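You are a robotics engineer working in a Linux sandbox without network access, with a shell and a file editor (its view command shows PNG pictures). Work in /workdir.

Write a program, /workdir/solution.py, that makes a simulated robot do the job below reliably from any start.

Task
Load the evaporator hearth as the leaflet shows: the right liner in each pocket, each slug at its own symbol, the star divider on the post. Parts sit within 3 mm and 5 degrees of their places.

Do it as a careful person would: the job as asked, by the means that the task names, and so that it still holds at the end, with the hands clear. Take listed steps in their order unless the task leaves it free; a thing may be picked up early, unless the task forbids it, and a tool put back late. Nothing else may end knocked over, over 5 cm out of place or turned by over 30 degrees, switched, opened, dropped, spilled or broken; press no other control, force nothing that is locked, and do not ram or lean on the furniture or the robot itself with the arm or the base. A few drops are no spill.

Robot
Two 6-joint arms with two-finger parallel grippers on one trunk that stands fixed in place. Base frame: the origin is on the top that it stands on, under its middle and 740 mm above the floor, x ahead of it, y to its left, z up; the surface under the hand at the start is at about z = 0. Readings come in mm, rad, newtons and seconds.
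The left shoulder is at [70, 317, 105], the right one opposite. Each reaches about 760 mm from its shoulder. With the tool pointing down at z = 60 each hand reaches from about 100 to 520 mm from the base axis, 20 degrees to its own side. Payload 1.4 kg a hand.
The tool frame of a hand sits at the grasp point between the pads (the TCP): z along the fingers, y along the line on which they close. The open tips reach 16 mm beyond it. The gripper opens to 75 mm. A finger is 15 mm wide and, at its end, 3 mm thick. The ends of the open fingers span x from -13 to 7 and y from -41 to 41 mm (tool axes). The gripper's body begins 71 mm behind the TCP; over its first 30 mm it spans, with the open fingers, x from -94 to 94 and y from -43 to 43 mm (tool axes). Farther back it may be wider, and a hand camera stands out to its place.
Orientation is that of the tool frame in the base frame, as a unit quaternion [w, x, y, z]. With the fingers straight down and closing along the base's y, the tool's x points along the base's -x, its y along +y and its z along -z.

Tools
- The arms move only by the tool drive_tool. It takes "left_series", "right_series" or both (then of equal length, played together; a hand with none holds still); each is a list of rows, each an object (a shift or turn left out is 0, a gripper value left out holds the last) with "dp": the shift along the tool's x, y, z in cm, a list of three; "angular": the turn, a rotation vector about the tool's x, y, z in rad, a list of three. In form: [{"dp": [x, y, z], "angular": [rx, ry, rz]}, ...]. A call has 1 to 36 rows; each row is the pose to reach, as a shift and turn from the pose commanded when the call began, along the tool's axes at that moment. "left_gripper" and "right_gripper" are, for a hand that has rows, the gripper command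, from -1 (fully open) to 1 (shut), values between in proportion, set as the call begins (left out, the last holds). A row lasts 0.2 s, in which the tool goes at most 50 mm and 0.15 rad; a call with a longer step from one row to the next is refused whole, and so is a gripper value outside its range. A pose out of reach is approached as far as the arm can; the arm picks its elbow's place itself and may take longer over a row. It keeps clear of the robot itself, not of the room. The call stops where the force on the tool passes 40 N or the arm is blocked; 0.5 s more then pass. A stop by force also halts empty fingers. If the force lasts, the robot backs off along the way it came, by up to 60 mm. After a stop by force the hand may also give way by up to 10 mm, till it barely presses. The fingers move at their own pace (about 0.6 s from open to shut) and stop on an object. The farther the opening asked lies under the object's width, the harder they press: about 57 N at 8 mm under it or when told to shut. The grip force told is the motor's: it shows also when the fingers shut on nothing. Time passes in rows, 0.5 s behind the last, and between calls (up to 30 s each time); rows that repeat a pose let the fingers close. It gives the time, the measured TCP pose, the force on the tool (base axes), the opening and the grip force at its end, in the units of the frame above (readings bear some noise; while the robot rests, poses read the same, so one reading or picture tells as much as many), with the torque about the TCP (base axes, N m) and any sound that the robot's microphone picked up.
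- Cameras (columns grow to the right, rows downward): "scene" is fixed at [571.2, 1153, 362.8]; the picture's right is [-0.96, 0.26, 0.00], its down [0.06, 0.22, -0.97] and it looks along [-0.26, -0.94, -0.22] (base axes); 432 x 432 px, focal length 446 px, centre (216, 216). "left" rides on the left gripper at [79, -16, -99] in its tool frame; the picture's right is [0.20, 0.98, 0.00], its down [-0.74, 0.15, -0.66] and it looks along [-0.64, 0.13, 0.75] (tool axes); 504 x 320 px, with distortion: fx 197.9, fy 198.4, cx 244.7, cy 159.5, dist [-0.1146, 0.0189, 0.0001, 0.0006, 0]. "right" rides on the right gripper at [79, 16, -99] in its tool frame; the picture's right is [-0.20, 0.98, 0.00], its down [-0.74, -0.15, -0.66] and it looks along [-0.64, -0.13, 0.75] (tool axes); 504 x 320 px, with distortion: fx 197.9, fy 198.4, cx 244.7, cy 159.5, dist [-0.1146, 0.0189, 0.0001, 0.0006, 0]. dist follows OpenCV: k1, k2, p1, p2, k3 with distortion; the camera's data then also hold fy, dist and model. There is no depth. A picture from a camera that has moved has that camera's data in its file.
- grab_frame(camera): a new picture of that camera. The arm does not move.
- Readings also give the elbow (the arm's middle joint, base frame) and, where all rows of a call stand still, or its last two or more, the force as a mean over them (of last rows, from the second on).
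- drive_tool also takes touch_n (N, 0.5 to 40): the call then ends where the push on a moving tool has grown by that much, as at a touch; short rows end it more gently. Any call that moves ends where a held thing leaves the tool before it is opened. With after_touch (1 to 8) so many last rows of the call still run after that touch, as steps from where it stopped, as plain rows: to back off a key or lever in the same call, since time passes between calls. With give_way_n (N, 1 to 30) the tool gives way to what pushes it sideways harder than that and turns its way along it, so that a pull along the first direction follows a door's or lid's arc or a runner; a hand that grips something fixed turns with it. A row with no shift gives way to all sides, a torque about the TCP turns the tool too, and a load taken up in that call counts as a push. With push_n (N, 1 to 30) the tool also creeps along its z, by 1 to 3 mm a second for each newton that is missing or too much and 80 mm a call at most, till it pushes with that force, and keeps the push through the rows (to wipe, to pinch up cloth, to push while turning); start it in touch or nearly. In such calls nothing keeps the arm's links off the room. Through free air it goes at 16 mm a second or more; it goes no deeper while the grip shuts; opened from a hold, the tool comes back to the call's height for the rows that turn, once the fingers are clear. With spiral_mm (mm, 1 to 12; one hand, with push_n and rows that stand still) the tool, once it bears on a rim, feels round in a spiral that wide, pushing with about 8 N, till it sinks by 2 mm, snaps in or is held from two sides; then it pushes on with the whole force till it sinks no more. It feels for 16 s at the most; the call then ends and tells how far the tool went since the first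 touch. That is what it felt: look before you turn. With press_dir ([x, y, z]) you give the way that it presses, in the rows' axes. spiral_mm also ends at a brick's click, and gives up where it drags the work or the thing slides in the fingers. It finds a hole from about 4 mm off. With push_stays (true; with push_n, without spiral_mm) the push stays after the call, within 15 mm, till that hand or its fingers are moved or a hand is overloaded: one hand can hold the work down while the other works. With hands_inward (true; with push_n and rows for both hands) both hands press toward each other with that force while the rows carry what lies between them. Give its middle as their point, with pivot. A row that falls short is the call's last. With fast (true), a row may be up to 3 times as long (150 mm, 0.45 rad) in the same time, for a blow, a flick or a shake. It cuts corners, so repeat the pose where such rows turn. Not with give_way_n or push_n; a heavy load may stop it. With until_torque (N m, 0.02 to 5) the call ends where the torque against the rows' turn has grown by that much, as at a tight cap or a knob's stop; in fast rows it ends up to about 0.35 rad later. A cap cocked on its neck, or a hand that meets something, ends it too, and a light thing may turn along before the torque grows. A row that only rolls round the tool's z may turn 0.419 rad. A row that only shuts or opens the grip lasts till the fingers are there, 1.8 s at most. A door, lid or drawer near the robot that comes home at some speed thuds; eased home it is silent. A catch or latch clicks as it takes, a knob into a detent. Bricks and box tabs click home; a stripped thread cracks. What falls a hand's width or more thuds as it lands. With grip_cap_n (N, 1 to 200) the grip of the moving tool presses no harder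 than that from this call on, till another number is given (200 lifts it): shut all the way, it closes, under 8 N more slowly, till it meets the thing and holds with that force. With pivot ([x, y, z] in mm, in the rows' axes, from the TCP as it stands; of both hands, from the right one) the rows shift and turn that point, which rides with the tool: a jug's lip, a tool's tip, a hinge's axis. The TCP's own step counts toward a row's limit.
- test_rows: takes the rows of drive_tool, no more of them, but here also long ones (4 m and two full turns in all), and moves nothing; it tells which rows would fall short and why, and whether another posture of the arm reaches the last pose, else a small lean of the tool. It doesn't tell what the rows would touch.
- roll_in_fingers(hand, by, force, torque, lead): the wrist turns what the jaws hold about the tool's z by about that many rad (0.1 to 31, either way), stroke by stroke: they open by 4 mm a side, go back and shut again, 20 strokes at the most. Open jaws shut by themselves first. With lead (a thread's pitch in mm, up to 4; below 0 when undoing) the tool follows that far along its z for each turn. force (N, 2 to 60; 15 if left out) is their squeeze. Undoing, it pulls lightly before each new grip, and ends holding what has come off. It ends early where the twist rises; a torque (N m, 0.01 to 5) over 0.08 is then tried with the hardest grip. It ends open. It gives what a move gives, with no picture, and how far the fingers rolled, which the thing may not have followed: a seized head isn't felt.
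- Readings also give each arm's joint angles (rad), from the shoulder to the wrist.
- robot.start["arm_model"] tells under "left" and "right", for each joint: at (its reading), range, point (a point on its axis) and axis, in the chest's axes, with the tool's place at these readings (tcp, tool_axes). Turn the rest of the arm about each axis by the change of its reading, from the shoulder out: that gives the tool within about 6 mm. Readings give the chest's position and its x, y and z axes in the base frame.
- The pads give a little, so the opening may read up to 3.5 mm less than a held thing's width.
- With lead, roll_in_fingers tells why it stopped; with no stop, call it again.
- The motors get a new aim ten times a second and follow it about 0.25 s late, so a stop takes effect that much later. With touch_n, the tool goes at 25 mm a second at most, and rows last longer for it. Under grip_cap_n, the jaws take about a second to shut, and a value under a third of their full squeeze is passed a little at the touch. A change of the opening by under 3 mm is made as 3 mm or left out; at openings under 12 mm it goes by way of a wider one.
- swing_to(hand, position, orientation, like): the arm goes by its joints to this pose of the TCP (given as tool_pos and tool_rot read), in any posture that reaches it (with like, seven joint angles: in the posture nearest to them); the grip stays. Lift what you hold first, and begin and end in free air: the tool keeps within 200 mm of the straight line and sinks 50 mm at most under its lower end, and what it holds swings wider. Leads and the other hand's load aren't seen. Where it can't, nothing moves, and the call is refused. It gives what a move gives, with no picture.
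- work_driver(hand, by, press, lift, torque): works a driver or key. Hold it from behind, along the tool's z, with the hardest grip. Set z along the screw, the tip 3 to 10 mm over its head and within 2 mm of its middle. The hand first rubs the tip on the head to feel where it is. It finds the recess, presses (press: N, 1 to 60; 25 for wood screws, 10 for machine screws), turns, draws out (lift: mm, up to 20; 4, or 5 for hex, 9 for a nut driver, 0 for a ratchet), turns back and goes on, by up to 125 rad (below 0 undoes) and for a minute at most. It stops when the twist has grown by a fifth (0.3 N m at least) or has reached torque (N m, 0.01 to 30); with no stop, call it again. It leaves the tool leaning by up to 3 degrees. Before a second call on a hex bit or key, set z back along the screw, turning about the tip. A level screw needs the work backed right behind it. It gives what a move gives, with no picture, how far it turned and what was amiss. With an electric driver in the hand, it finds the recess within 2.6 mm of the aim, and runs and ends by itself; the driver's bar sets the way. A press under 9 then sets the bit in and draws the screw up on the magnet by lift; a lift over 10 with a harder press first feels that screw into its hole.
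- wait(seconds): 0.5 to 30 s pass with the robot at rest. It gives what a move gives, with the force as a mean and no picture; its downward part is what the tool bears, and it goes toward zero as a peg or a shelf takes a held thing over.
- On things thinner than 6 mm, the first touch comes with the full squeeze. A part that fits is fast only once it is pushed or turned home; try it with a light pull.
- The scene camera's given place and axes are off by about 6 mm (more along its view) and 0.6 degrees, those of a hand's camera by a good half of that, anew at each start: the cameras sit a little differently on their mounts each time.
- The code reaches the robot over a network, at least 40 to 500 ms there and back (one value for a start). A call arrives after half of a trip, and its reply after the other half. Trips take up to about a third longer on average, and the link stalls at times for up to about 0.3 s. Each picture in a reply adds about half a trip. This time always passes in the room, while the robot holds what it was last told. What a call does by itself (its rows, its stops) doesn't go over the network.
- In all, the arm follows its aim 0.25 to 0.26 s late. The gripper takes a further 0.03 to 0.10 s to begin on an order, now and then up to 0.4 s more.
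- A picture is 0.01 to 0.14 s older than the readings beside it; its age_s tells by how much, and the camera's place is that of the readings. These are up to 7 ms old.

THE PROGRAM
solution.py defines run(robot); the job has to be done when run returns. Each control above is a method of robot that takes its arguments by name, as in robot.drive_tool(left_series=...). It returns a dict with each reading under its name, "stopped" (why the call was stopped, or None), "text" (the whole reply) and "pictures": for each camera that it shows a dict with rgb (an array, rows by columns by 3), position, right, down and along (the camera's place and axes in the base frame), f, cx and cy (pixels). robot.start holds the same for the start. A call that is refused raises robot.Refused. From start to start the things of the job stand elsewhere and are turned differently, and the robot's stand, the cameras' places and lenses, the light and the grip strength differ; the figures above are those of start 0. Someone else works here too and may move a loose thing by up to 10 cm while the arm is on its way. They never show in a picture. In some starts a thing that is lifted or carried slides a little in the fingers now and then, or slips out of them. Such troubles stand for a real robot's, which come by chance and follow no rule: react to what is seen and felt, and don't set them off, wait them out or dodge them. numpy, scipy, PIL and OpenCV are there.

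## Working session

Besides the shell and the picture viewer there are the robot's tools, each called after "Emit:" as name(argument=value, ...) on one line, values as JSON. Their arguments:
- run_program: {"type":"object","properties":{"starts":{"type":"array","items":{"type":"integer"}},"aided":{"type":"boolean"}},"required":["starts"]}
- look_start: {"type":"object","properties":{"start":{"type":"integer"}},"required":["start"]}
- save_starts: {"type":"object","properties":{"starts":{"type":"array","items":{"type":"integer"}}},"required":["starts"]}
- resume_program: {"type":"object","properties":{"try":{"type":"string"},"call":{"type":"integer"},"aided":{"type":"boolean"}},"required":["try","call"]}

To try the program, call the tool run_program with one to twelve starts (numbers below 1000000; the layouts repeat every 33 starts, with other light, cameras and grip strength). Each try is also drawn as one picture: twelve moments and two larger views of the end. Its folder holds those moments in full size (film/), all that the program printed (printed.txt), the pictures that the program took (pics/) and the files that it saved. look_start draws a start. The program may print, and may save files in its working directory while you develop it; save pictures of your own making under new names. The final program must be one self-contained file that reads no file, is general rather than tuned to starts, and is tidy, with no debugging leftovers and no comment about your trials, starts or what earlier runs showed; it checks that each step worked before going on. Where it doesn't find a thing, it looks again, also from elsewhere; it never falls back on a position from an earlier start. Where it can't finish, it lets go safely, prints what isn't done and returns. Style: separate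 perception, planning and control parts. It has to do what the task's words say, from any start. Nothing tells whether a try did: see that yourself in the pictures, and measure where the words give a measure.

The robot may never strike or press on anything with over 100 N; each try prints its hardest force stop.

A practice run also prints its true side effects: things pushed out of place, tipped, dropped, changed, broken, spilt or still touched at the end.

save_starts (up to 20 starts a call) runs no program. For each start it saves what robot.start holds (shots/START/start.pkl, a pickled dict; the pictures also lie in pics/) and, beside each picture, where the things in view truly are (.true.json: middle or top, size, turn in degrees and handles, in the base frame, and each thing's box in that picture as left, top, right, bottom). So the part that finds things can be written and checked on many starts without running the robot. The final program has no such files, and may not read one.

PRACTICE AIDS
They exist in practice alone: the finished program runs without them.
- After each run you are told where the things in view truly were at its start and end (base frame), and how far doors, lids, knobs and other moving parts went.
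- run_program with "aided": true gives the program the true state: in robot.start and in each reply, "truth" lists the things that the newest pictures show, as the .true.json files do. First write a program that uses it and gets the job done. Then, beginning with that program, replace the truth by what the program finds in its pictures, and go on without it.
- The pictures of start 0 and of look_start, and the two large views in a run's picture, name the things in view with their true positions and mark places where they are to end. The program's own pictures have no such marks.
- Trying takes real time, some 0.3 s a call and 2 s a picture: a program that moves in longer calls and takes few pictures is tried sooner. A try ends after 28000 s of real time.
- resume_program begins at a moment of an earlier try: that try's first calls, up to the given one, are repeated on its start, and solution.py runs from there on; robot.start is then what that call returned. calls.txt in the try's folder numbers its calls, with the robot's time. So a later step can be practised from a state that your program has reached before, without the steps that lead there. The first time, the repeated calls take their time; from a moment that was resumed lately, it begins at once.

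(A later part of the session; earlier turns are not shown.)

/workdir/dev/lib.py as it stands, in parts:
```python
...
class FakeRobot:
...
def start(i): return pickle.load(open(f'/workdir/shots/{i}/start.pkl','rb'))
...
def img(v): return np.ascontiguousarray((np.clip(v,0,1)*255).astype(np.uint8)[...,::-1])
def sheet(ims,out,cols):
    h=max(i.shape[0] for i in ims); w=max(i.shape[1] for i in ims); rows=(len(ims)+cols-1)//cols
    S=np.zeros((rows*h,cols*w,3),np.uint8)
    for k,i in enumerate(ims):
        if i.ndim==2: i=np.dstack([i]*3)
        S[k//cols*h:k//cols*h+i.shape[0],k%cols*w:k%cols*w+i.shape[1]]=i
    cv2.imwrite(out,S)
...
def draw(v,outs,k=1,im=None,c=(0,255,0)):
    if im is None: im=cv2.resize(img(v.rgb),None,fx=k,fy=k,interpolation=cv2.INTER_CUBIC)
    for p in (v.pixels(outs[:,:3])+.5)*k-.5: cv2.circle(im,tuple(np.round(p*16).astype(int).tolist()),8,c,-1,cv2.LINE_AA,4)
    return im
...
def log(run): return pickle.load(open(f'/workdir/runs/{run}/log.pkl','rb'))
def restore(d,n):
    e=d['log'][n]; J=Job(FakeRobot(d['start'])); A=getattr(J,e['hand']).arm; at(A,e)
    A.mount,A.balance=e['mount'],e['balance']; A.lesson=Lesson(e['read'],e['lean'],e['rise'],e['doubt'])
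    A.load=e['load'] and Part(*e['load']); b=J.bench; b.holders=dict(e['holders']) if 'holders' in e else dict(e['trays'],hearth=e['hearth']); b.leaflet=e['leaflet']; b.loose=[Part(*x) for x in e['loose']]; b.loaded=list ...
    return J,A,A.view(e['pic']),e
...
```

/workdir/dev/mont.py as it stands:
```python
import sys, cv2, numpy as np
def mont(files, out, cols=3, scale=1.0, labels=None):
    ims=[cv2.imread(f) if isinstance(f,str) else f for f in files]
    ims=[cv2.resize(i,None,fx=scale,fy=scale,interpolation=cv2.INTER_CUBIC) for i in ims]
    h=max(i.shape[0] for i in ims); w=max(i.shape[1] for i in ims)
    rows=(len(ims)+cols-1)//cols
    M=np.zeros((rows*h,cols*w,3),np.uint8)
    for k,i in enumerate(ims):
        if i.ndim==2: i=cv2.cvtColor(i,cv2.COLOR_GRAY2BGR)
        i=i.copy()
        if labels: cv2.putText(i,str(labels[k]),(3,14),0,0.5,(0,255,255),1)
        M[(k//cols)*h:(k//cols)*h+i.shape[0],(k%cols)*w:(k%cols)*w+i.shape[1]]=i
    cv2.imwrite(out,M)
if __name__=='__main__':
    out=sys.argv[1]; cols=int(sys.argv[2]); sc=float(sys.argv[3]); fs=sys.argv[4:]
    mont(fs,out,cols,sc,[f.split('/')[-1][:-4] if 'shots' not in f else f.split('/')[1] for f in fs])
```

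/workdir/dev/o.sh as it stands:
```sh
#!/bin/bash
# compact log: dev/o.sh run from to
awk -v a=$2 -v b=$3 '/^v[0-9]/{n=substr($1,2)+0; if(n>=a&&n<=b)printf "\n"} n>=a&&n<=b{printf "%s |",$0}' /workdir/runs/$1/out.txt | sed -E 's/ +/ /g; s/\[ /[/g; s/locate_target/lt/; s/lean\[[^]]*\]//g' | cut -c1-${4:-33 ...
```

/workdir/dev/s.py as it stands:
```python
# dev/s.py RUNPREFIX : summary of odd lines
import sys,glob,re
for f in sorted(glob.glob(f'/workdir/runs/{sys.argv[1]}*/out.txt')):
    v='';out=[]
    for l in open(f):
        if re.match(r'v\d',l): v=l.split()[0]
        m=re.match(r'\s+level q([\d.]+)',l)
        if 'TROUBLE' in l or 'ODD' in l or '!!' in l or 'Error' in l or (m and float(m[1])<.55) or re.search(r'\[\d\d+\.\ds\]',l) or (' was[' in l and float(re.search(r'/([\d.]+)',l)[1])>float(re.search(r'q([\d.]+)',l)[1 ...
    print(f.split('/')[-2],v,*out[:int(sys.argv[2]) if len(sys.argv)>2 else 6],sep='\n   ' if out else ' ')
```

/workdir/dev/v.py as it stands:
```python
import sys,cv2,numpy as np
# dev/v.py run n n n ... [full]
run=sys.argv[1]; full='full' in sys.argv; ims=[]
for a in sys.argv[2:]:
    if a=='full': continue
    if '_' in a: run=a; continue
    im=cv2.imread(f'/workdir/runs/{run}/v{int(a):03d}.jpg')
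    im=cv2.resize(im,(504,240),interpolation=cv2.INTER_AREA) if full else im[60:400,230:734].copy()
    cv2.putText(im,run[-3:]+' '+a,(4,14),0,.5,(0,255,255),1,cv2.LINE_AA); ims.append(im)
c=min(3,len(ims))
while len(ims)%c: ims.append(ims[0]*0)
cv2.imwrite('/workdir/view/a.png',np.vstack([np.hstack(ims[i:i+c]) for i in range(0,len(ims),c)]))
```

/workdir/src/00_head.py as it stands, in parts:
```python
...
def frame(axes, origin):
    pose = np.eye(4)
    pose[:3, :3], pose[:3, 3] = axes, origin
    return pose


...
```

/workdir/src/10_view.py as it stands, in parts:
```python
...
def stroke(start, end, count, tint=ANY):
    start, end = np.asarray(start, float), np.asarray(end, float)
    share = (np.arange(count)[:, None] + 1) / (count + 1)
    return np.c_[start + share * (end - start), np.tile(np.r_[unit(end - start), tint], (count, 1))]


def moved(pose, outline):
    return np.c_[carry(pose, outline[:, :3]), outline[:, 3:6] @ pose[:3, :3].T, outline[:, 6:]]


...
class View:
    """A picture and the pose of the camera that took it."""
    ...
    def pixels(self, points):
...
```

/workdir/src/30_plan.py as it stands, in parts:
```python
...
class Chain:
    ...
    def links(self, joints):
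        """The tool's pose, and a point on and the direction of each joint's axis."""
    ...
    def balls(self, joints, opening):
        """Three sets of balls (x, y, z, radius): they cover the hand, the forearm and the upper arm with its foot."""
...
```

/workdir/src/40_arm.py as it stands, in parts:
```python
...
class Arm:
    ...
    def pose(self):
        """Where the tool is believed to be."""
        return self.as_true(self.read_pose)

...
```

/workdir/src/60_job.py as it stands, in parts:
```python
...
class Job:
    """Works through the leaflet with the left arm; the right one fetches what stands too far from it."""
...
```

Emit:
run_program(starts=[52,58,45,59,42,60], aided=true)

```text
start 52: the program ran to its end; ended at 717 s after 368 calls; force stops 0; side effects: none; picture: runs/021_start52/film.png
truly, at the start (base frame, mm): molybdenum liner middle [314.0, 546.0, 16.0], turned -87.0 degrees; gold slug middle [181.0, 5.0, 16.0], turned -91.0 degrees; graphite liner middle [241.0, 613.0, 16.0], turned -87.0 degrees; titanium slug middle [152.0, 88.0, 16.0], turned -127.0 degrees; alumina liner middle [247.0, 473.0, 16.0], turned -87.0 degrees; germanium slug middle [235.0, 117.0, 16.0], turned -109.0 degrees; graphite liner middle [317.0, 476.0, 16.0], turned -87.0 degrees; aluminium slug middle [125.0, 32.0, 16.0], turned -118.0 degrees; molybdenum liner middle [244.0, 543.0, 16.0], turned -87.0 degrees; copper slug middle [179.0, 144.0, 16.0], turned -136.0 degrees; graphite liner middle [310.0, 616.0, 16.0], turned -87.0 degrees; silica slug middle [208.0, 61.0, 16.0], turned -100.0 degrees; star divider middle [479.0, -32.0, 23.0], turned -70.0 degrees; liner tray middle [279.0, 544.0, 6.0], turned -87.0 degrees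; glove box middle [515.0, -600.0, 35.0], turned -86.0 degrees; leaflet middle [498.0, 337.0, 133.0], turned -92.0 degrees
truly, at the end (base frame, mm): molybdenum liner middle [168.0, 300.0, 53.0], turned -75.0 degrees; gold slug middle [167.0, 300.0, 57.0], turned -83.0 degrees; graphite liner middle [194.0, 254.0, 53.0], turned 151.0 degrees; titanium slug middle [194.0, 254.0, 57.0], turned -27.0 degrees; alumina liner middle [246.0, 255.0, 53.0], turned -110.0 degrees; germanium slug middle [246.0, 254.0, 57.0], turned -52.0 degrees; graphite liner middle [272.0, 300.0, 53.0], turned -122.0 degrees; aluminium slug middle [272.0, 300.0, 57.0], turned -64.0 degrees; molybdenum liner middle [246.0, 345.0, 53.0], turned -138.0 degrees; copper slug middle [246.0, 344.0, 57.0], turned -67.0 degrees; graphite liner middle [194.0, 345.0, 53.0], turned -76.0 degrees; silica slug middle [193.0, 345.0, 57.0], turned 30.0 degrees; star divider middle [220.0, 300.0, 79.0], turned -90.0 degrees; liner tray middle [279.0, 544.0, 6.0], turned -87.0 degrees
Trouble: the alumina isn't where it was
Trouble: the liner stands otherwise than thought
Trouble: the left arm has no free way
The hearth is loaded.

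start 58: the program ran to its end; ended at 570 s after 343 calls; force stops 0; side effects: none; picture: runs/021_start58/film.png
truly, at the start (base frame, mm): molybdenum liner middle [511.0, 447.0, 16.0], turned -127.0 degrees; gold slug middle [173.0, 79.0, 16.0], turned -78.0 degrees; graphite liner middle [497.0, 545.0, 16.0], turned -127.0 degrees; titanium slug middle [126.0, 153.0, 16.0], turned -114.0 degrees; alumina liner middle [413.0, 433.0, 16.0], turned -127.0 degrees; germanium slug middle [200.0, 200.0, 16.0], turned -96.0 degrees; graphite liner middle [469.0, 391.0, 16.0], turned -127.0 degrees; aluminium slug middle [113.0, 93.0, 16.0], turned -105.0 degrees; molybdenum liner middle [455.0, 489.0, 16.0], turned -127.0 degrees; copper slug middle [140.0, 214.0, 16.0], turned -123.0 degrees; graphite liner middle [553.0, 503.0, 16.0], turned -127.0 degrees; silica slug middle [187.0, 139.0, 16.0], turned -87.0 degrees; star divider middle [277.0, -140.0, 23.0], turned -77.0 degrees; leaflet middle [619.0, 32.0, 133.0], turned -132.0 degrees; liner tray middle [483.0, 468.0, 6.0], turned -127.0 degrees; slug tray middle [156.0, 146.0, 6.0], turned -103.0 degrees
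truly, at the end (base frame, mm): molybdenum liner middle [331.0, 235.0, 53.0], turned -157.0 degrees; gold slug middle [331.0, 235.0, 57.0], turned -31.0 degrees; graphite liner middle [317.0, 184.0, 53.0], turned 171.0 degrees; titanium slug middle [317.0, 184.0, 57.0], turned -25.0 degrees; alumina liner middle [354.0, 148.0, 53.0], turned -174.0 degrees; germanium slug middle [354.0, 147.0, 57.0], turned -44.0 degrees; graphite liner middle [405.0, 161.0, 53.0], turned -163.0 degrees; aluminium slug middle [405.0, 161.0, 57.0], turned -48.0 degrees; molybdenum liner middle [418.0, 211.0, 53.0], turned -171.0 degrees; copper slug middle [418.0, 211.0, 57.0], turned -138.0 degrees; graphite liner middle [381.0, 248.0, 53.0], turned -164.0 degrees; silica slug middle [380.0, 248.0, 57.0], turned -45.0 degrees; star divider middle [368.0, 198.0, 79.0], turned -15.0 degrees; glove box middle [-60.0, -647.0, 35.0], turned -131.0 degrees; slug tray middle [156.0, 146.0, 6.0], turned -103.0 degrees; liner tray middle [483.0, 468.0, 6.0], turned -127.0 degrees
The hearth is loaded.

start 45: the program ran to its end; ended at 730 s after 428 calls; force stops 0; side effects: none; picture: runs/021_start45/film.png
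truly, at the start (base frame, mm): molybdenum liner middle [523.0, 326.0, 16.0], turned -136.0 degrees; gold slug middle [188.0, -39.0, 16.0], turned -101.0 degrees; graphite liner middle [525.0, 425.0, 16.0], turned -136.0 degrees; alumina liner middle [424.0, 328.0, 16.0], turned -136.0 degrees; germanium slug middle [260.0, 62.0, 16.0], turned -119.0 degrees; graphite liner middle [473.0, 278.0, 16.0], turned -136.0 degrees; aluminium slug middle [137.0, -3.0, 16.0], turned -128.0 degrees; molybdenum liner middle [474.0, 377.0, 16.0], turned -136.0 degrees; copper slug middle [209.0, 98.0, 16.0], turned -146.0 degrees; graphite liner middle [573.0, 375.0, 16.0], turned -136.0 degrees; silica slug middle [224.0, 11.0, 16.0], turned -110.0 degrees; star divider middle [374.0, -223.0, 23.0], turned 18.0 degrees; liner tray middle [499.0, 352.0, 6.0], turned -136.0 degrees; leaflet middle [557.0, 58.0, 133.0], turned -128.0 degrees; slug tray middle [199.0, 29.0, 6.0], turned -126.0 degrees
truly, at the end (base frame, mm): molybdenum liner middle [331.0, 235.0, 53.0], turned -148.0 degrees; gold slug middle [331.0, 235.0, 57.0], turned -41.0 degrees; graphite liner middle [317.0, 185.0, 53.0], turned -179.0 degrees; titanium slug middle [317.0, 184.0, 57.0], turned -91.0 degrees; alumina liner middle [354.0, 148.0, 53.0], turned -166.0 degrees; germanium slug middle [354.0, 148.0, 57.0], turned -89.0 degrees; graphite liner middle [405.0, 161.0, 53.0], turned -153.0 degrees; aluminium slug middle [404.0, 161.0, 57.0], turned -65.0 degrees; molybdenum liner middle [418.0, 212.0, 53.0], turned -164.0 degrees; copper slug middle [418.0, 212.0, 57.0], turned -100.0 degrees; graphite liner middle [381.0, 248.0, 53.0], turned -150.0 degrees; silica slug middle [381.0, 248.0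, 57.0], turned -62.0 degrees; star divider middle [368.0, 198.0, 79.0], turned 105.0 degrees; glove box middle [-60.0, -647.0, 35.0], turned -131.0 degrees
Trouble: the right arm was stopped: stopped in row 12 (right hand): the arm was blocked; the commanded pose is now the measured one
Trouble: the divider doesn't enter its place
The hearth is loaded.

start 59: the program ran to its end; ended at 784 s after 432 calls; force stops 0; side effects: none; picture: runs/021_start59/film.png
truly, at the start (base frame, mm): molybdenum liner middle [499.0, 301.0, 16.0], turned -133.0 degrees; gold slug middle [184.0, -114.0, 16.0], turned -108.0 degrees; graphite liner middle [495.0, 400.0, 16.0], turned -133.0 degrees; titanium slug middle [181.0, -27.0, 16.0], turned -144.0 degrees; alumina liner middle [400.0, 297.0, 16.0], turned -133.0 degrees; germanium slug middle [268.0, -24.0, 16.0], turned -126.0 degrees; graphite liner middle [451.0, 250.0, 16.0], turned -133.0 degrees; aluminium slug middle [139.0, -72.0, 16.0], turned -135.0 degrees; molybdenum liner middle [447.0, 349.0, 16.0], turned -133.0 degrees; graphite liner middle [546.0, 352.0, 16.0], turned -133.0 degrees; silica slug middle [226.0, -69.0, 16.0], turned -117.0 degrees; star divider middle [343.0, -293.0, 23.0], turned -142.0 degrees; liner tray middle [473.0, 325.0, 6.0], turned -133.0 degrees; slug tray middle [204.0, -48.0, 6.0], turned -133.0 degrees; leaflet middle [536.0, -32.0, 133.0], turned -130.0 degrees; wipe pack middle [795.0, 209.0, 23.0], turned -140.0 degrees
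truly, at the end (base frame, mm): molybdenum liner middle [260.0, 164.0, 53.0], turned -176.0 degrees; gold slug middle [260.0, 164.0, 57.0], turned -73.0 degrees; graphite liner middle [247.0, 113.0, 53.0], turned 164.0 degrees; titanium slug middle [247.0, 113.0, 57.0], turned -126.0 degrees; alumina liner middle [283.0, 77.0, 53.0], turned -176.0 degrees; germanium slug middle [283.0, 77.0, 57.0], turned -109.0 degrees; graphite liner middle [334.0, 91.0, 53.0], turned -162.0 degrees; aluminium slug middle [334.0, 90.0, 57.0], turned -84.0 degrees; molybdenum liner middle [347.0, 141.0, 53.0], turned -167.0 degrees; copper slug middle [347.0, 141.0, 57.0], turned -89.0 degrees; graphite liner middle [311.0, 177.0, 53.0], turned 160.0 degrees; silica slug middle [310.0, 177.0, 57.0], turned -81.0 degrees; star divider middle [297.0, 127.0, 79.0], turned -15.0 degrees; glove box middle [-131.0, -718.0, 35.0], turned -131.0 degrees
Trouble: the left arm was stopped: stopped in row 5 (left hand): the held thing left the tool; the commanded pose is now the measured one
Trouble: the divider doesn't enter its place
The hearth is loaded.

start 42: the program ran to its end; ended at 749 s after 355 calls; force stops 0; side effects: none; picture: runs/021_start42/film.png
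truly, at the start (base frame, mm): molybdenum liner middle [609.0, 387.0, 16.0], turned -105.0 degrees; gold slug middle [164.0, 22.0, 16.0], turned -97.0 degrees; graphite liner middle [559.0, 473.0, 16.0], turned -105.0 degrees; titanium slug middle [143.0, 107.0, 16.0], turned -133.0 degrees; alumina liner middle [523.0, 338.0, 16.0], turned -105.0 degrees; germanium slug middle [229.0, 127.0, 16.0], turned -115.0 degrees; graphite liner middle [591.0, 320.0, 16.0], turned -105.0 degrees; aluminium slug middle [111.0, 54.0, 16.0], turned -124.0 degrees; molybdenum liner middle [541.0, 406.0, 16.0], turned -105.0 degrees; copper slug middle [176.0, 160.0, 16.0], turned -142.0 degrees; graphite liner middle [627.0, 455.0, 16.0], turned -105.0 degrees; silica slug middle [196.0, 74.0, 16.0], turned -106.0 degrees; star divider middle [293.0, -101.0, 23.0], turned -26.0 degrees; leaflet middle [625.0, 26.0, 133.0], turned -135.0 degrees; slug tray middle [170.0, 91.0, 6.0], turned -122.0 degrees
truly, at the end (base frame, mm): molybdenum liner middle [331.0, 234.0, 53.0], turned -74.0 degrees; gold slug middle [331.0, 234.0, 57.0], turned -35.0 degrees; graphite liner middle [404.0, 161.0, 53.0], turned -118.0 degrees; titanium slug middle [317.0, 184.0, 57.0], turned -83.0 degrees; alumina liner middle [354.0, 148.0, 53.0], turned -134.0 degrees; germanium slug middle [354.0, 147.0, 57.0], turned -95.0 degrees; graphite liner middle [317.0, 185.0, 53.0], turned -116.0 degrees; aluminium slug middle [404.0, 162.0, 57.0], turned -110.0 degrees; molybdenum liner middle [418.0, 212.0, 53.0], turned -102.0 degrees; copper slug middle [418.0, 211.0, 57.0], turned -63.0 degrees; graphite liner middle [381.0, 248.0, 53.0], turned -82.0 degrees; silica slug middle [381.0,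 248.0, 57.0], turned -57.0 degrees; star divider middle [368.0, 198.0, 79.0], turned 45.0 degrees; glove box middle [-60.0, -647.0, 35.0], turned -131.0 degrees
Trouble: the graphite can't be set down as it is held
Trouble: the liner stands otherwise than thought
Trouble: the divider stands otherwise than thought
The hearth is loaded.

start 60: the program ran to its end; ended at 683 s after 338 calls; force stops 0; side effects: none; picture: runs/021_start60/film.png
truly, at the start (base frame, mm): molybdenum liner middle [587.0, 343.0, 16.0], turned -162.0 degrees; gold slug middle [165.0, 51.0, 16.0], turned -110.0 degrees; graphite liner middle [631.0, 432.0, 16.0], turned -162.0 degrees; titanium slug middle [166.0, 139.0, 16.0], turned -146.0 degrees; alumina liner middle [498.0, 387.0, 16.0], turned -162.0 degrees; germanium slug middle [253.0, 139.0, 16.0], turned -128.0 degrees; graphite liner middle [520.0, 321.0, 16.0], turned -162.0 degrees; aluminium slug middle [122.0, 96.0, 16.0], turned -137.0 degrees; molybdenum liner middle [565.0, 409.0, 16.0], turned -162.0 degrees; copper slug middle [210.0, 183.0, 16.0], turned -155.0 degrees; graphite liner middle [653.0, 365.0, 16.0], turned -162.0 degrees; silica slug middle [209.0, 95.0, 16.0], turned -119.0 degrees; star divider middle [206.0, -127.0, 23.0], turned 169.0 degrees; leaflet middle [588.0, 6.0, 133.0], turned -130.0 degrees; slug tray middle [187.0, 117.0, 6.0], turned -135.0 degrees
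truly, at the end (base frame, mm): molybdenum liner middle [331.0, 235.0, 53.0], turned -179.0 degrees; gold slug middle [331.0, 235.0, 57.0], turned -51.0 degrees; graphite liner middle [317.0, 184.0, 53.0], turned 162.0 degrees; titanium slug middle [317.0, 184.0, 57.0], turned -123.0 degrees; alumina liner middle [355.0, 148.0, 53.0], turned 165.0 degrees; germanium slug middle [355.0, 148.0, 57.0], turned -57.0 degrees; graphite liner middle [405.0, 161.0, 53.0], turned -180.0 degrees; aluminium slug middle [405.0, 161.0, 57.0], turned -81.0 degrees; molybdenum liner middle [418.0, 212.0, 53.0], turned 165.0 degrees; copper slug middle [419.0, 212.0, 57.0], turned -127.0 degrees; graphite liner middle [381.0, 248.0, 53.0], turned -172.0 degrees; silica slug middle [381.0, 248.0, 57.0], turned -78.0 degrees; star divider middle [368.0, 198.0, 79.0], turned -135.0 degrees; glove box middle [-60.0, -647.0, 35.0], turned -131.0 degrees
The hearth is loaded.
```

```bash
cd /workdir && python3 dev/s.py 021 14 | cut -c1-260
```

```text
021_start42
   v104
   v18 TROUBLE the graphite can't be set down as it is held
   v18 TROUBLE the left arm can't reach along a straight line
   v18 TROUBLE the left arm can't reach along a straight line
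   v18 TROUBLE the left arm can't reach along a straight line
   v18 TROUBLE the left arm can't reach along a straight line
   v21 stock [('graphite', 556, 464), ('alumina', 531, 336), ('molybdenum', 615, 389), ('liner', 556, 406, 'FALLEN')] ODD
   v22 TROUBLE the liner stands otherwise than thought
   v97 TROUBLE the divider stands otherwise than thought
   v97 TROUBLE the left arm can't reach along a straight line
   v97 TROUBLE the left arm can't reach along a straight line
   v97 TROUBLE the left arm can't reach along a straight line
021_start45
   v114
   v93 TROUBLE the right arm was stopped: stopped in row 12 (right hand): the arm was blocked; the commanded pose is now the measured one
   v93 !! 566.1 [ 253.2 -461.6 198.1] 75.0 ["right joints allow a turn about the tool's z of: [2.269, -2.094]", 'the right forearm leant on something, up to 30 N', 'stops so far: 1', 'stopped in row 12 (righ
   v104 TROUBLE the divider doesn't enter its place
021_start52
   v106
   v23 TROUBLE the alumina isn't where it was
   v24 stock [('liner', 302, 481, 'FALLEN'), ('molybdenum', 245, 548), ('molybdenum', 315, 546)] ODD
   v25 TROUBLE the liner stands otherwise than thought
   v37 fix_held q0.45/0.53/0.53 top[ 0.2 -0.2 9.1] was[ 0. -0.2 7.6] rot[0. 0. 0.]
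   v96 TROUBLE the left arm has no free way
   v96 TROUBLE the left arm can't reach along a straight line
   v96 TROUBLE the left arm can't reach along a straight line
   v96 TROUBLE the left arm can't reach along a straight line
   v97 fix_held q0.26/0.32/0.35 top[-2.2 -0.1 6.4] was[-2.9 -0.2 3.8] rot[-0.9 -1.1 -1.8]
021_start58 v101
021_start59
   v114
   v32 TROUBLE the left arm was stopped: stopped in row 5 (left hand): the held thing left the tool; the commanded pose is now the measured one
   v32 !! 235.5 [447.1 344.8 63.6] 8.6 ["left joints allow a turn about the tool's z of: [2.094, -2.094]", 'stopped in row 5 (left hand): the held thing left the tool; the commanded pose is now the measured 
   v104 TROUBLE the divider doesn't enter its place
021_start60
   v96
   v77 fix_held q0.59/0.65/0.68 top[-0.3 -0.3 8.6] was[-0.4 -0.3 7.1] rot[ 0. -0. 0.]
```

```bash
cd /workdir && dev/o.sh 021_start45 91 106 420; grep -n "leant" runs/021_start45/calls.txt | cut -c1-300; awk '$0~/ 5[56][0-9]\./' runs/021_start45/calls.txt | cut -c1-120 | tail -12; python3 dev/v.py 021_start42 21 22 021_start52 24 25 021_start45 104 021_start59 104
```

```text
v91 t520 scan/look_at [354.4 -273. 194.9] tilt 12 roll 7 open 75.0 F [-6. 0.3 -5.1] | level q0.88 s0.96 d[4.8 -6.8]  rise -0.3 | stock [('divider', 376, -222)] | plan_grasp None | plan_grasp None [2.1s] |
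v92 t542 relay/look_at [182.2 28.7 179.2] tilt 6 roll -0 open 75.0 F [-1.2 4.4 -3.3] | level q0.86 s0.93 d[2.7 -1.1]  rise -2.3 |
v93 t546 scan/look_at [314. -161.1 135.5] tilt 40 roll 20 open 75.0 F [-2.8 7.1 -2.5] | level q0.78 s1.00 d[-12.6 11.6]  rise -11.8 | stock [('divider', 364, -237)] | plan_grasp None | plan_grasp None [2.5s] | TROUBLE the right arm was stopped: stopped in row 12 (right hand): the arm was blocked; the commanded pose is now the measured one | !! 566.1 [253.2 -461.6 198.1] 75.0 ["right joints allow a turn about the tool
v94 t579 pick/locate [360.9 -237.7 89.7] tilt 17 roll -0 open 44.0 F [0. -0.3 2.5] | level q0.86 s1.00 d[1. -0.3]  rise 1.0 |
v95 t582 pick/locate [368.9 -222.3 69.7] tilt 17 roll -5 open 44.0 F [-1.1 -0.6 1.8] | level q0.81 s1.00 d[-0.3 -0.1]  rise 1.3 |
v96 t587 pick/locate [369.5 -223.2 47.5] tilt 17 roll -5 open 23.5 F [-1.7 1.2 2.3] | level q0.81 s0.89 d[-0. -0.5]  rise 1.5 |
v97 t594 place/locate_seat [185.6 5.3 89.2] tilt 16 roll -19 open 23.5 F [0.7 -0.3 0.5] | fix_held q0.64/0.65/0.65 top[-3.4 0. 2.5] was[-3.6 0. 2.9] rot[-0.4 -0.9 -0.3] | level q0.78 s0.42 d[6.9 13.6]  rise -0.9 |
v98 t598 place/locate_seat [192.4 18.8 62.8] tilt 15 roll -23 open 23.5 F [-1.7 -5.3 -3.4] | fix_held q0.67/0.68/0.68 top[-3.5 0.1 2.8] was[-3.4 0. 2.5] rot[0.5 -0.3 0.2] | level q0.75 s0.54 d[1.2 -1.1]  rise -1.2 | release divider [-1.8 -2.7 1.7] 1.0 |
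v99 t621 scan/look_at [153.1 26.7 193.4] tilt 11 roll 39 open 75.0 F [-0.4 4.8 -5.1] | level q0.81 s0.97 d[-8.5 -14. ]  rise -4.0 | level q0.86 s1.00 d[-0.2 -0.3]  rise -4.4 | stock [('divider', 187, 8)] |
v100 t627 pick/locate [180.4 6.3 94.7] tilt 6 roll 0 open 45.0 F [-0.5 -0.4 1.8] | level q0.83 s1.00 d[-0.4 0.2]  rise -2.5 |
v101 t630 pick/locate [182.4 9. 76.6] tilt 6 roll 0 open 45.0 F [0.4 -4.5 0.4] | level q0.83 s0.99 d[0.8 0.4]  rise -3.0 |
v102 t647 pick/locate [184.2 11.2 52.7] tilt 6 roll -0 open 23.3 F [2.1 -6.1 -0.4] | level q0.79 s0.95 d[-4. -1.6]  rise -3.5 |
v103 t652 place/locate_seat [360.4 185. 142.1] tilt 5 roll 3 open 23.3 F [-5.6 2.6 -6. ] | fix_held q0.55/0.55/0.55 top[-1. 0.1 2.1] was[-1. 0. 2.3] rot[-0.3 -0.3 -0.1] | level q0.83 s0.53 d[3.5 3.5]  rise 0.1 |
v104 t655 place/locate_seat [365.4 186.7 126.2] tilt 5 roll 3 open 23.3 F [0.4 -1.2 -0.7] | fix_held q0.58/0.58/0.58 top[-0.9 0.1 2.2] was[-1. 0.1 2.1] rot[-0.1 -0.1 0. ] | level q0.83 s0.60 d[0.2 -0.4]  rise 0.1 | step 6.9 6.1 | step 6.7 4.7 | step 6.6 3.4 | step 6.6 3.4 | step 6.6 3.2 | step 6.0 3.4 | step 6.1 2.6 | step 5.9 2.3 | step 6.6 3.2 | step 6.0 2.2 | step 6.0 2.2 | step 6.0 2.2 | TROUBLE the divider doesn
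v105 t678 place/locate_seat [189.1 11.2 90.6] tilt 5 roll -2 open 23.3 F [1.6 -2.3 -0.8] | fix_held q0.58/0.58/0.58 top[-0.8 0.1 2.3] was[-0.9 0.1 2.2] rot[0.1 0.1 0.1] | level q0.85 s0.62 d[-5.4 4.4]  rise -2.4 |
v106 t681 place/locate_seat [185. 14.8 64.6] tilt 5 roll -1 open 23.3 F [3.4 -3.7 -2.3] | fix_held q0.69/0.69/0.69 top[-0.9 0. 2.4] was[-0.8 0.1 2.3] rot[0. 0. -0.] | level q0.87 s0.75 d[-0.7 -0.7]  rise -2.5 | release divider [1.7 -0.4 1. ] 1.0 |

339 561.3 s drive_tool
340 563.0 s drive_tool
341 566.1 s drive_tool
342 567.3 s drive_tool
343 568.0 s swing_to
```

View /workdir/view/a.png

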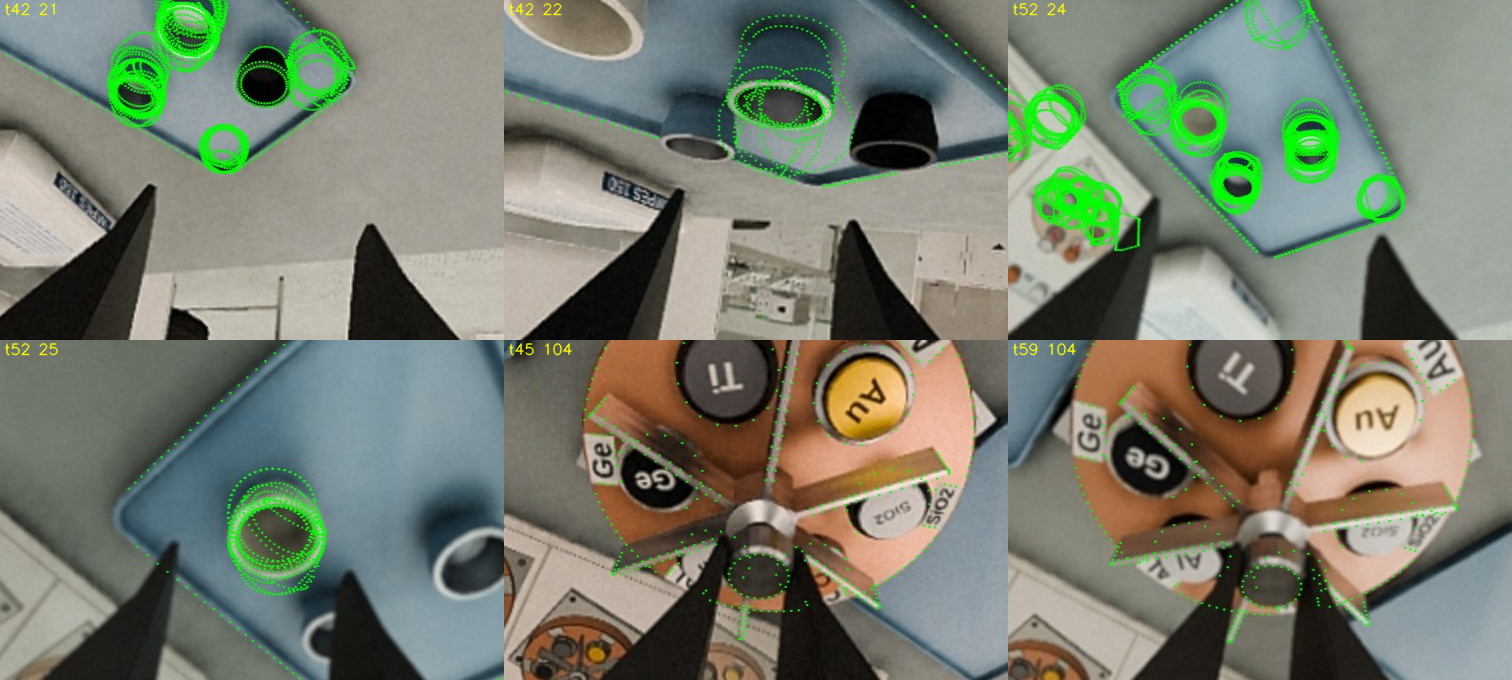

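View /workdir/runs/021_start45/film.png

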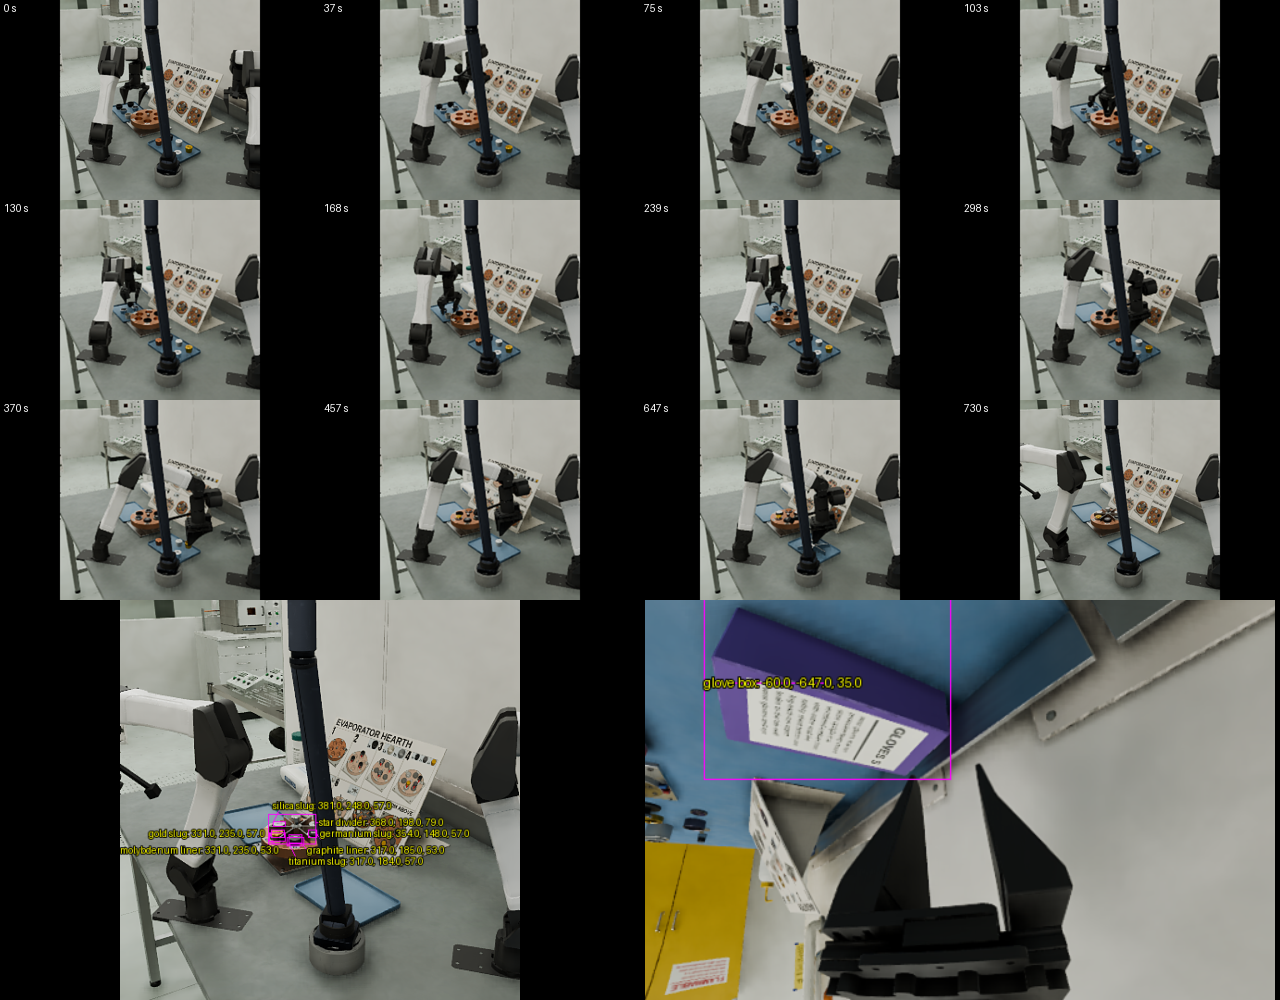

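```bash
cd /workdir && cat > /tmp/a.py <<'E'
exec(open('/workdir/dev/lib.py').read())
d=log('021_start45'); J=Job(FakeRobot(d['start'])); A=J.right.arm
ms=[m for m in d['moves'] if m['hand']=='right' and m['n']==94]
j=ms[0]['start']; print(j,A.chain.links(j)[1],A.chain.pose(j))
ims=[]
for s in (d['start'],start(0),start(25)):
    p=s['pictures']['scene']; v=View(p,frame(np.array([p['right'],p['down'],p['along']]).T,p['position'])); print(v.eye)
    im=cv2.resize(img(v.rgb),None,fx=2,fy=2,interpolation=cv2.INTER_CUBIC)
    for b in np.vstack(A.chain.balls(j,75)[:2]):
        c=v.pixels(b[:3])*2; cv2.circle(im,tuple(c.astype(int).tolist()),int(2*b[3]*v.focal[0]/np.linalg.norm(b[:3]-v.eye)),(0,255,0),1)
    ims.append(im[:560,150:700])
sheet(ims,'view/a.png',3)
E
python3 /tmp/a.py
```

```text
[-0.74 -0.19  1.7   1.28  1.51 -0.03] [[  60.   -300.     64.1 ]
 [  74.83 -313.49  105.  ]
 [  37.19 -279.16  364.06]
 [ 215.01 -441.55  439.02]
 [ 261.25 -483.73  383.2 ]
 [ 244.21 -465.32  336.53]] [[  -0.71    0.64    0.29  251.51]
 [   0.61    0.77   -0.19 -462.92]
 [  -0.35    0.05   -0.94  198.47]
 [   0.      0.      0.      1.  ]]
[-801.1 -208.9  640.3]
[ 571.2 1153.   362.8]
[ 860.  1411.2  419. ]
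```

View /workdir/view/a.png

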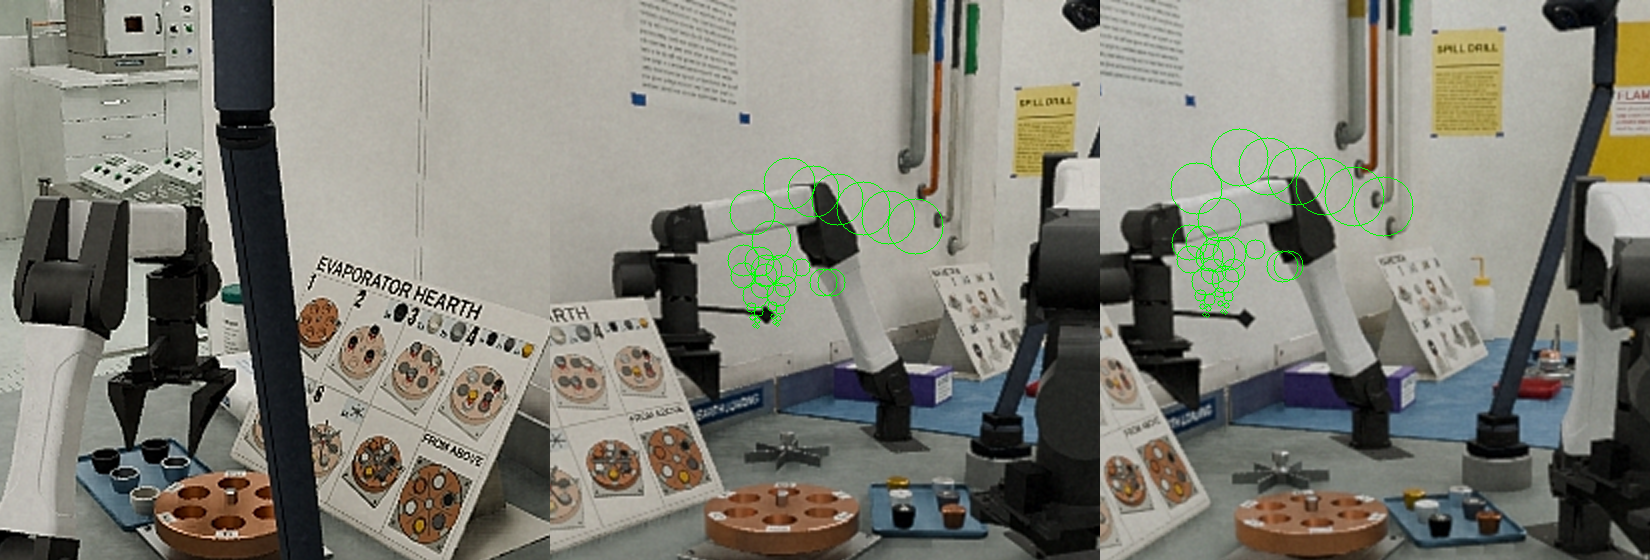

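```bash
cd /workdir && cat > /tmp/a.py <<'E'
exec(open('/workdir/dev/lib.py').read())
np.set_printoptions(precision=1)
d=log('021_start59'); J=Job(FakeRobot(d['start'])); A=J.left.arm; last=None
for m in d['moves']:
    if m['hand']=='left' and m['n']>84 and m['n']!=last: last=m['n']; print(m['n'],m['pace'],(A.chain.pose(m['got'])-A.chain.pose(m['want']))[:3,3],end=' | ')
ims=[]
for run,n in (('021_start59',91),('021_start45',91),('021_start52',91)):
    J,A,v,e=restore(log(run),n); H=J.bench.hearth
    o=np.vstack([stroke((-x,-700,0),(-x,700,0),500) for x in (400,450,500)])
    ims.append(draw(v,moved(H,o)))
sheet(ims,'view/a.png',3)
E
python3 /tmp/a.py; dev/o.sh 021_start59 91 100 200; dev/o.sh 021_start52 91 98 250;  dev/o.sh 021_start42 16 19 250; dev/o.sh 021_start42 96 98 250
```

```text
85 32.0 [-4.1 -0.5 -2.4] | 86 6.0 [ 0.5  0.5 -2.3] | 87 6.0 [-1.  -1.3  0.9] | 88 12.0 [ 1.1  0.6 -0.6] | 89 6.0 [-0.9  0.6 -1.3] | 90 6.0 [ 1.  -1.3  2.5] | 91 6.0 [ 1.2 -0.   0.4] | 92 32.0 [-2.8  0.1  0.6] | 98 32.0 [-2.2 -0.5 -1.2] | 99 32.0 [ 0.6 -1.3  2.6] | 100 6.0 [-1.  -0.6 -1.5] | 101 6.0 [-0.6  0.4 -3.5] | 102 12.0 [ 0.8 -0.1 -4.5] | 103 6.0 [ 1.8  0.8 -3.3] | 104 6.0 [ 1.4 -0.1 -1.4] | 105 6.0 [0.9 1.  0.2] | 106 6.0 [ 0.1 -0.5 -5.3] | 107 1.5 [ 0.9 -1.7 -0.2] | 108 32.0 [-0.4 -0.6 -0.2] | 109 6.0 [ 0.4 -1.5  0.6] | 110 6.0 [ 1.2 -0.3  1.1] | 111 12.0 [ 1.3  1.2 -4.1] | 112 6.0 [ 0.9 -0.6 -1.5] | 113 6.0 [ 0.4 -0.8 -0.3] | 114 6.0 [-0.1  0.1  1.9] | 115 32.0 [-0.1  0.5  0.4] | 
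v91 t566 work_on/inspect [311.1 183.5 116.3] tilt 6 roll -5 open 40.3 F [1.1 0.2 -1.9] | level q0.78 s0.87 d[-0.2 -0.3]  rise 1.3 | seating Ge [0.67] | seating Ti [0.85] | seating Au [0.88] | seating 
v92 t596 scan/look_at [329.2 -283.6 197. ] tilt 11 roll 5 open 75.0 F [-4.3 1.4 -4.4] | level q0.88 s0.94 d[7.1 2.3]  rise 0.6 | stock [('divider', 346, -292)] | plan_grasp None | plan_grasp None [2.5
v93 t604 pick/locate [341.9 -283.8 88.3] tilt 14 roll -2 open 44.0 F [0.9 1.2 2.7] | level q0.88 s1.00 d[1. 0.1]  rise 1.0 |
v94 t607 pick/locate [339. -285.8 71.3] tilt 14 roll -2 open 44.0 F [4.7 1.2 1.7] | level q0.82 s0.93 d[-0.2 -0.2]  rise 0.9 |
v95 t626 pick/locate [340. -288.5 46.6] tilt 14 roll -1 open 23.3 F [-4.9 0.4 -0.2] | level q0.81 s0.90 d[-0.3 6.5]  rise 1.0 |
v96 t634 place/locate_seat [205.7 -41.6 93.1] tilt 14 roll 10 open 23.3 F [-0.1 0.7 -0.7] | fix_held q0.65/0.66/0.66 top[-3.8 0. 1.6] was[-3.8 0.1 1.6] rot[-0.3 -0.6 -0.2] | level q0.80 s0.44 d[-1.8 -
v97 t637 place/locate_seat [205.2 -46.2 69.1] tilt 13 roll 10 open 23.3 F [1.9 3.4 -2. ] | fix_held q0.74/0.74/0.74 top[-3.7 0. 1.5] was[-3.8 0. 1.6] rot[0. 0. 0.] | level q0.78 s0.45 d[2.5 -1.1]  ris
v98 t664 scan/look_at [167. -13.4 188.8] tilt 17 roll 39 open 75.0 F [-0.4 5.7 -3.8] | level q0.80 s0.96 d[9.3 11. ]  rise -5.1 | level q0.78 s1.00 d[-1.1 -0.3]  rise -6.3 | stock [('divider', 218, -3
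v99 t670 pick/locate [217.7 -30.5 93.3] tilt 6 roll 0 open 45.1 F [-1.1 1.7 0.6] | level q0.84 s1.00 d[2.7 -1.7]  rise -10.3 |
v100 t673 pick/locate [212. -33.3 72.2] tilt 6 roll 1 open 45.1 F [-3.6 7.2 -2.3] | level q0.81 s0.92 d[-2.5 0.4]  rise -11.1 |


v91 t601 work_on/inspect [190.7 346.3 117.1] tilt 5 roll 50 open 40.2 F [-1.1 -0.6 -4. ] | level q0.74 s0.65 d[0.1 0.5]  rise -1.8 | seating Ge [0.38] | seating Ti [0.16] | seating Au [0.82] | seating Al [0.91] | seating Cu [0.69] | seating SiO2 [0.8
v92 t608 inspect/look_at [242.9 289.7 135.6] tilt 1 roll -31 open 75.0 F [5. -0.2 2.3] | level q0.79 s0.79 d[10.6 -3.2]  rise -0.1 | seating Ge [0.38, 0.78] | seating Ti [0.16, 0.85] |
v93 t614 scan/look_at [413.8 -13.7 190.3] tilt 23 roll -0 open 75.0 F [-3.8 3.4 -3.4] | level q0.78 s1.00 d[-5.4 2.3]  rise -10.3 | stock [('divider', 478, -43)] |
v94 t624 pick/locate [473.2 -43.5 88.5] tilt 23 roll 18 open 44.0 F [-3.8 2.1 0.1] | level q0.82 s0.97 d[0. -0.9]  rise -9.4 |
v95 t627 pick/locate [474.1 -36.4 68.5] tilt 23 roll 17 open 44.0 F [5.6 -4.8 0.6] | level q0.82 s1.00 d[0.3 0.5]  rise -10.3 |
v96 t639 pick/locate [474.9 -37.4 47. ] tilt 23 roll 17 open 23.5 F [-8.4 7.9 -0.1] | level q0.79 s0.97 d[-1. -0.2]  rise -8.9 | plan_path None [1.4s] | TROUBLE the left arm has no free way | TROUBLE the left arm can't reach along a straight line | T
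v97 t656 place/locate_seat [176. 69.3 89.7] tilt 21 roll -3 open 23.1 F [0.7 0.5 1.1] | fix_held q0.26/0.32/0.35 top[-2.2 -0.1 6.4] was[-2.9 -0.2 3.8] rot[-0.9 -1.1 -1.8] | level q0.74 s0.60 d[-0.8 -3.3]  rise -7.5 |
v98 t659 place/locate_seat [176.4 66.3 67.5] tilt 20 roll -6 open 23.1 F [1. 1.2 2.2] | fix_held q0.60/0.60/0.60 top[-2.1 -0.2 6.3] was[-2.2 -0.1 6.4] rot[-0.1 -0.1 -0. ] | level q0.75 s0.69 d[-0.4 -0.3]  rise -7.5 | release divider [-1.7 4.1 1.1] 1.


v16 t156 pick/locate [611.5 456.9 71.5] tilt 34 roll -0 open 58.0 F [1.3 1. 2.8] | level q0.79 s0.51 d[5.6 -1.8]  rise 3.3 | cup [0.71] [1.7 0.4] 0.0 |
v17 t160 pick/locate [618.8 452.8 47.1] tilt 34 roll 0 open 58.0 F [-1.3 -0.6 3.2] | level q0.77 s0.47 d[0.4 -0.9]  rise 3.6 | cup [0.73] [0.1 -0.2] 0.0 |
v18 t167 pick/locate [620.5 450.1 29.2] tilt 34 roll 0 open 37.1 F [0.3 0.2 1.8] | level q0.76 s0.44 d[-0.5 -0.1]  rise 3.5 | cup [0.78] [-0.2 -1.2] 0.0 | TROUBLE the graphite can't be set down as it is held | TROUBLE the left arm can't reach along a
v19 t181 place/locate_seat [544.5 458.8 79.2] tilt 35 roll -0 open 37.1 F [0.8 -0.2 1.4] | fix_held q0.81/0.81/0.81 | level q0.79 s0.46 d[3. 1.]  rise 4.4 |


v96 t686 scan/look_at [272.6 -41.2 184.2] tilt 23 roll -0 open 75.0 F [0.6 0.3 -3.4] | level q0.89 s0.99 d[0.3 -0.4]  rise -2.8 | stock [('divider', 296, -90)] |
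v97 t693 pick/locate [294.8 -86. 85.8] tilt 11 roll 0 open 45.6 F [0.6 0. 2. ] | level q0.91 s0.94 d[-0.5 1.6]  rise -4.6 | TROUBLE the divider stands otherwise than thought | TROUBLE the left arm can't reach along a straight line | TROUBLE the left 
v98 t705 pick/locate [245.6 -110.7 89.2] tilt 12 roll -0 open 45.6 F [-1. 1.9 0.8] | level q0.90 s0.97 d[0.4 -1. ]  rise -4.4 |
```

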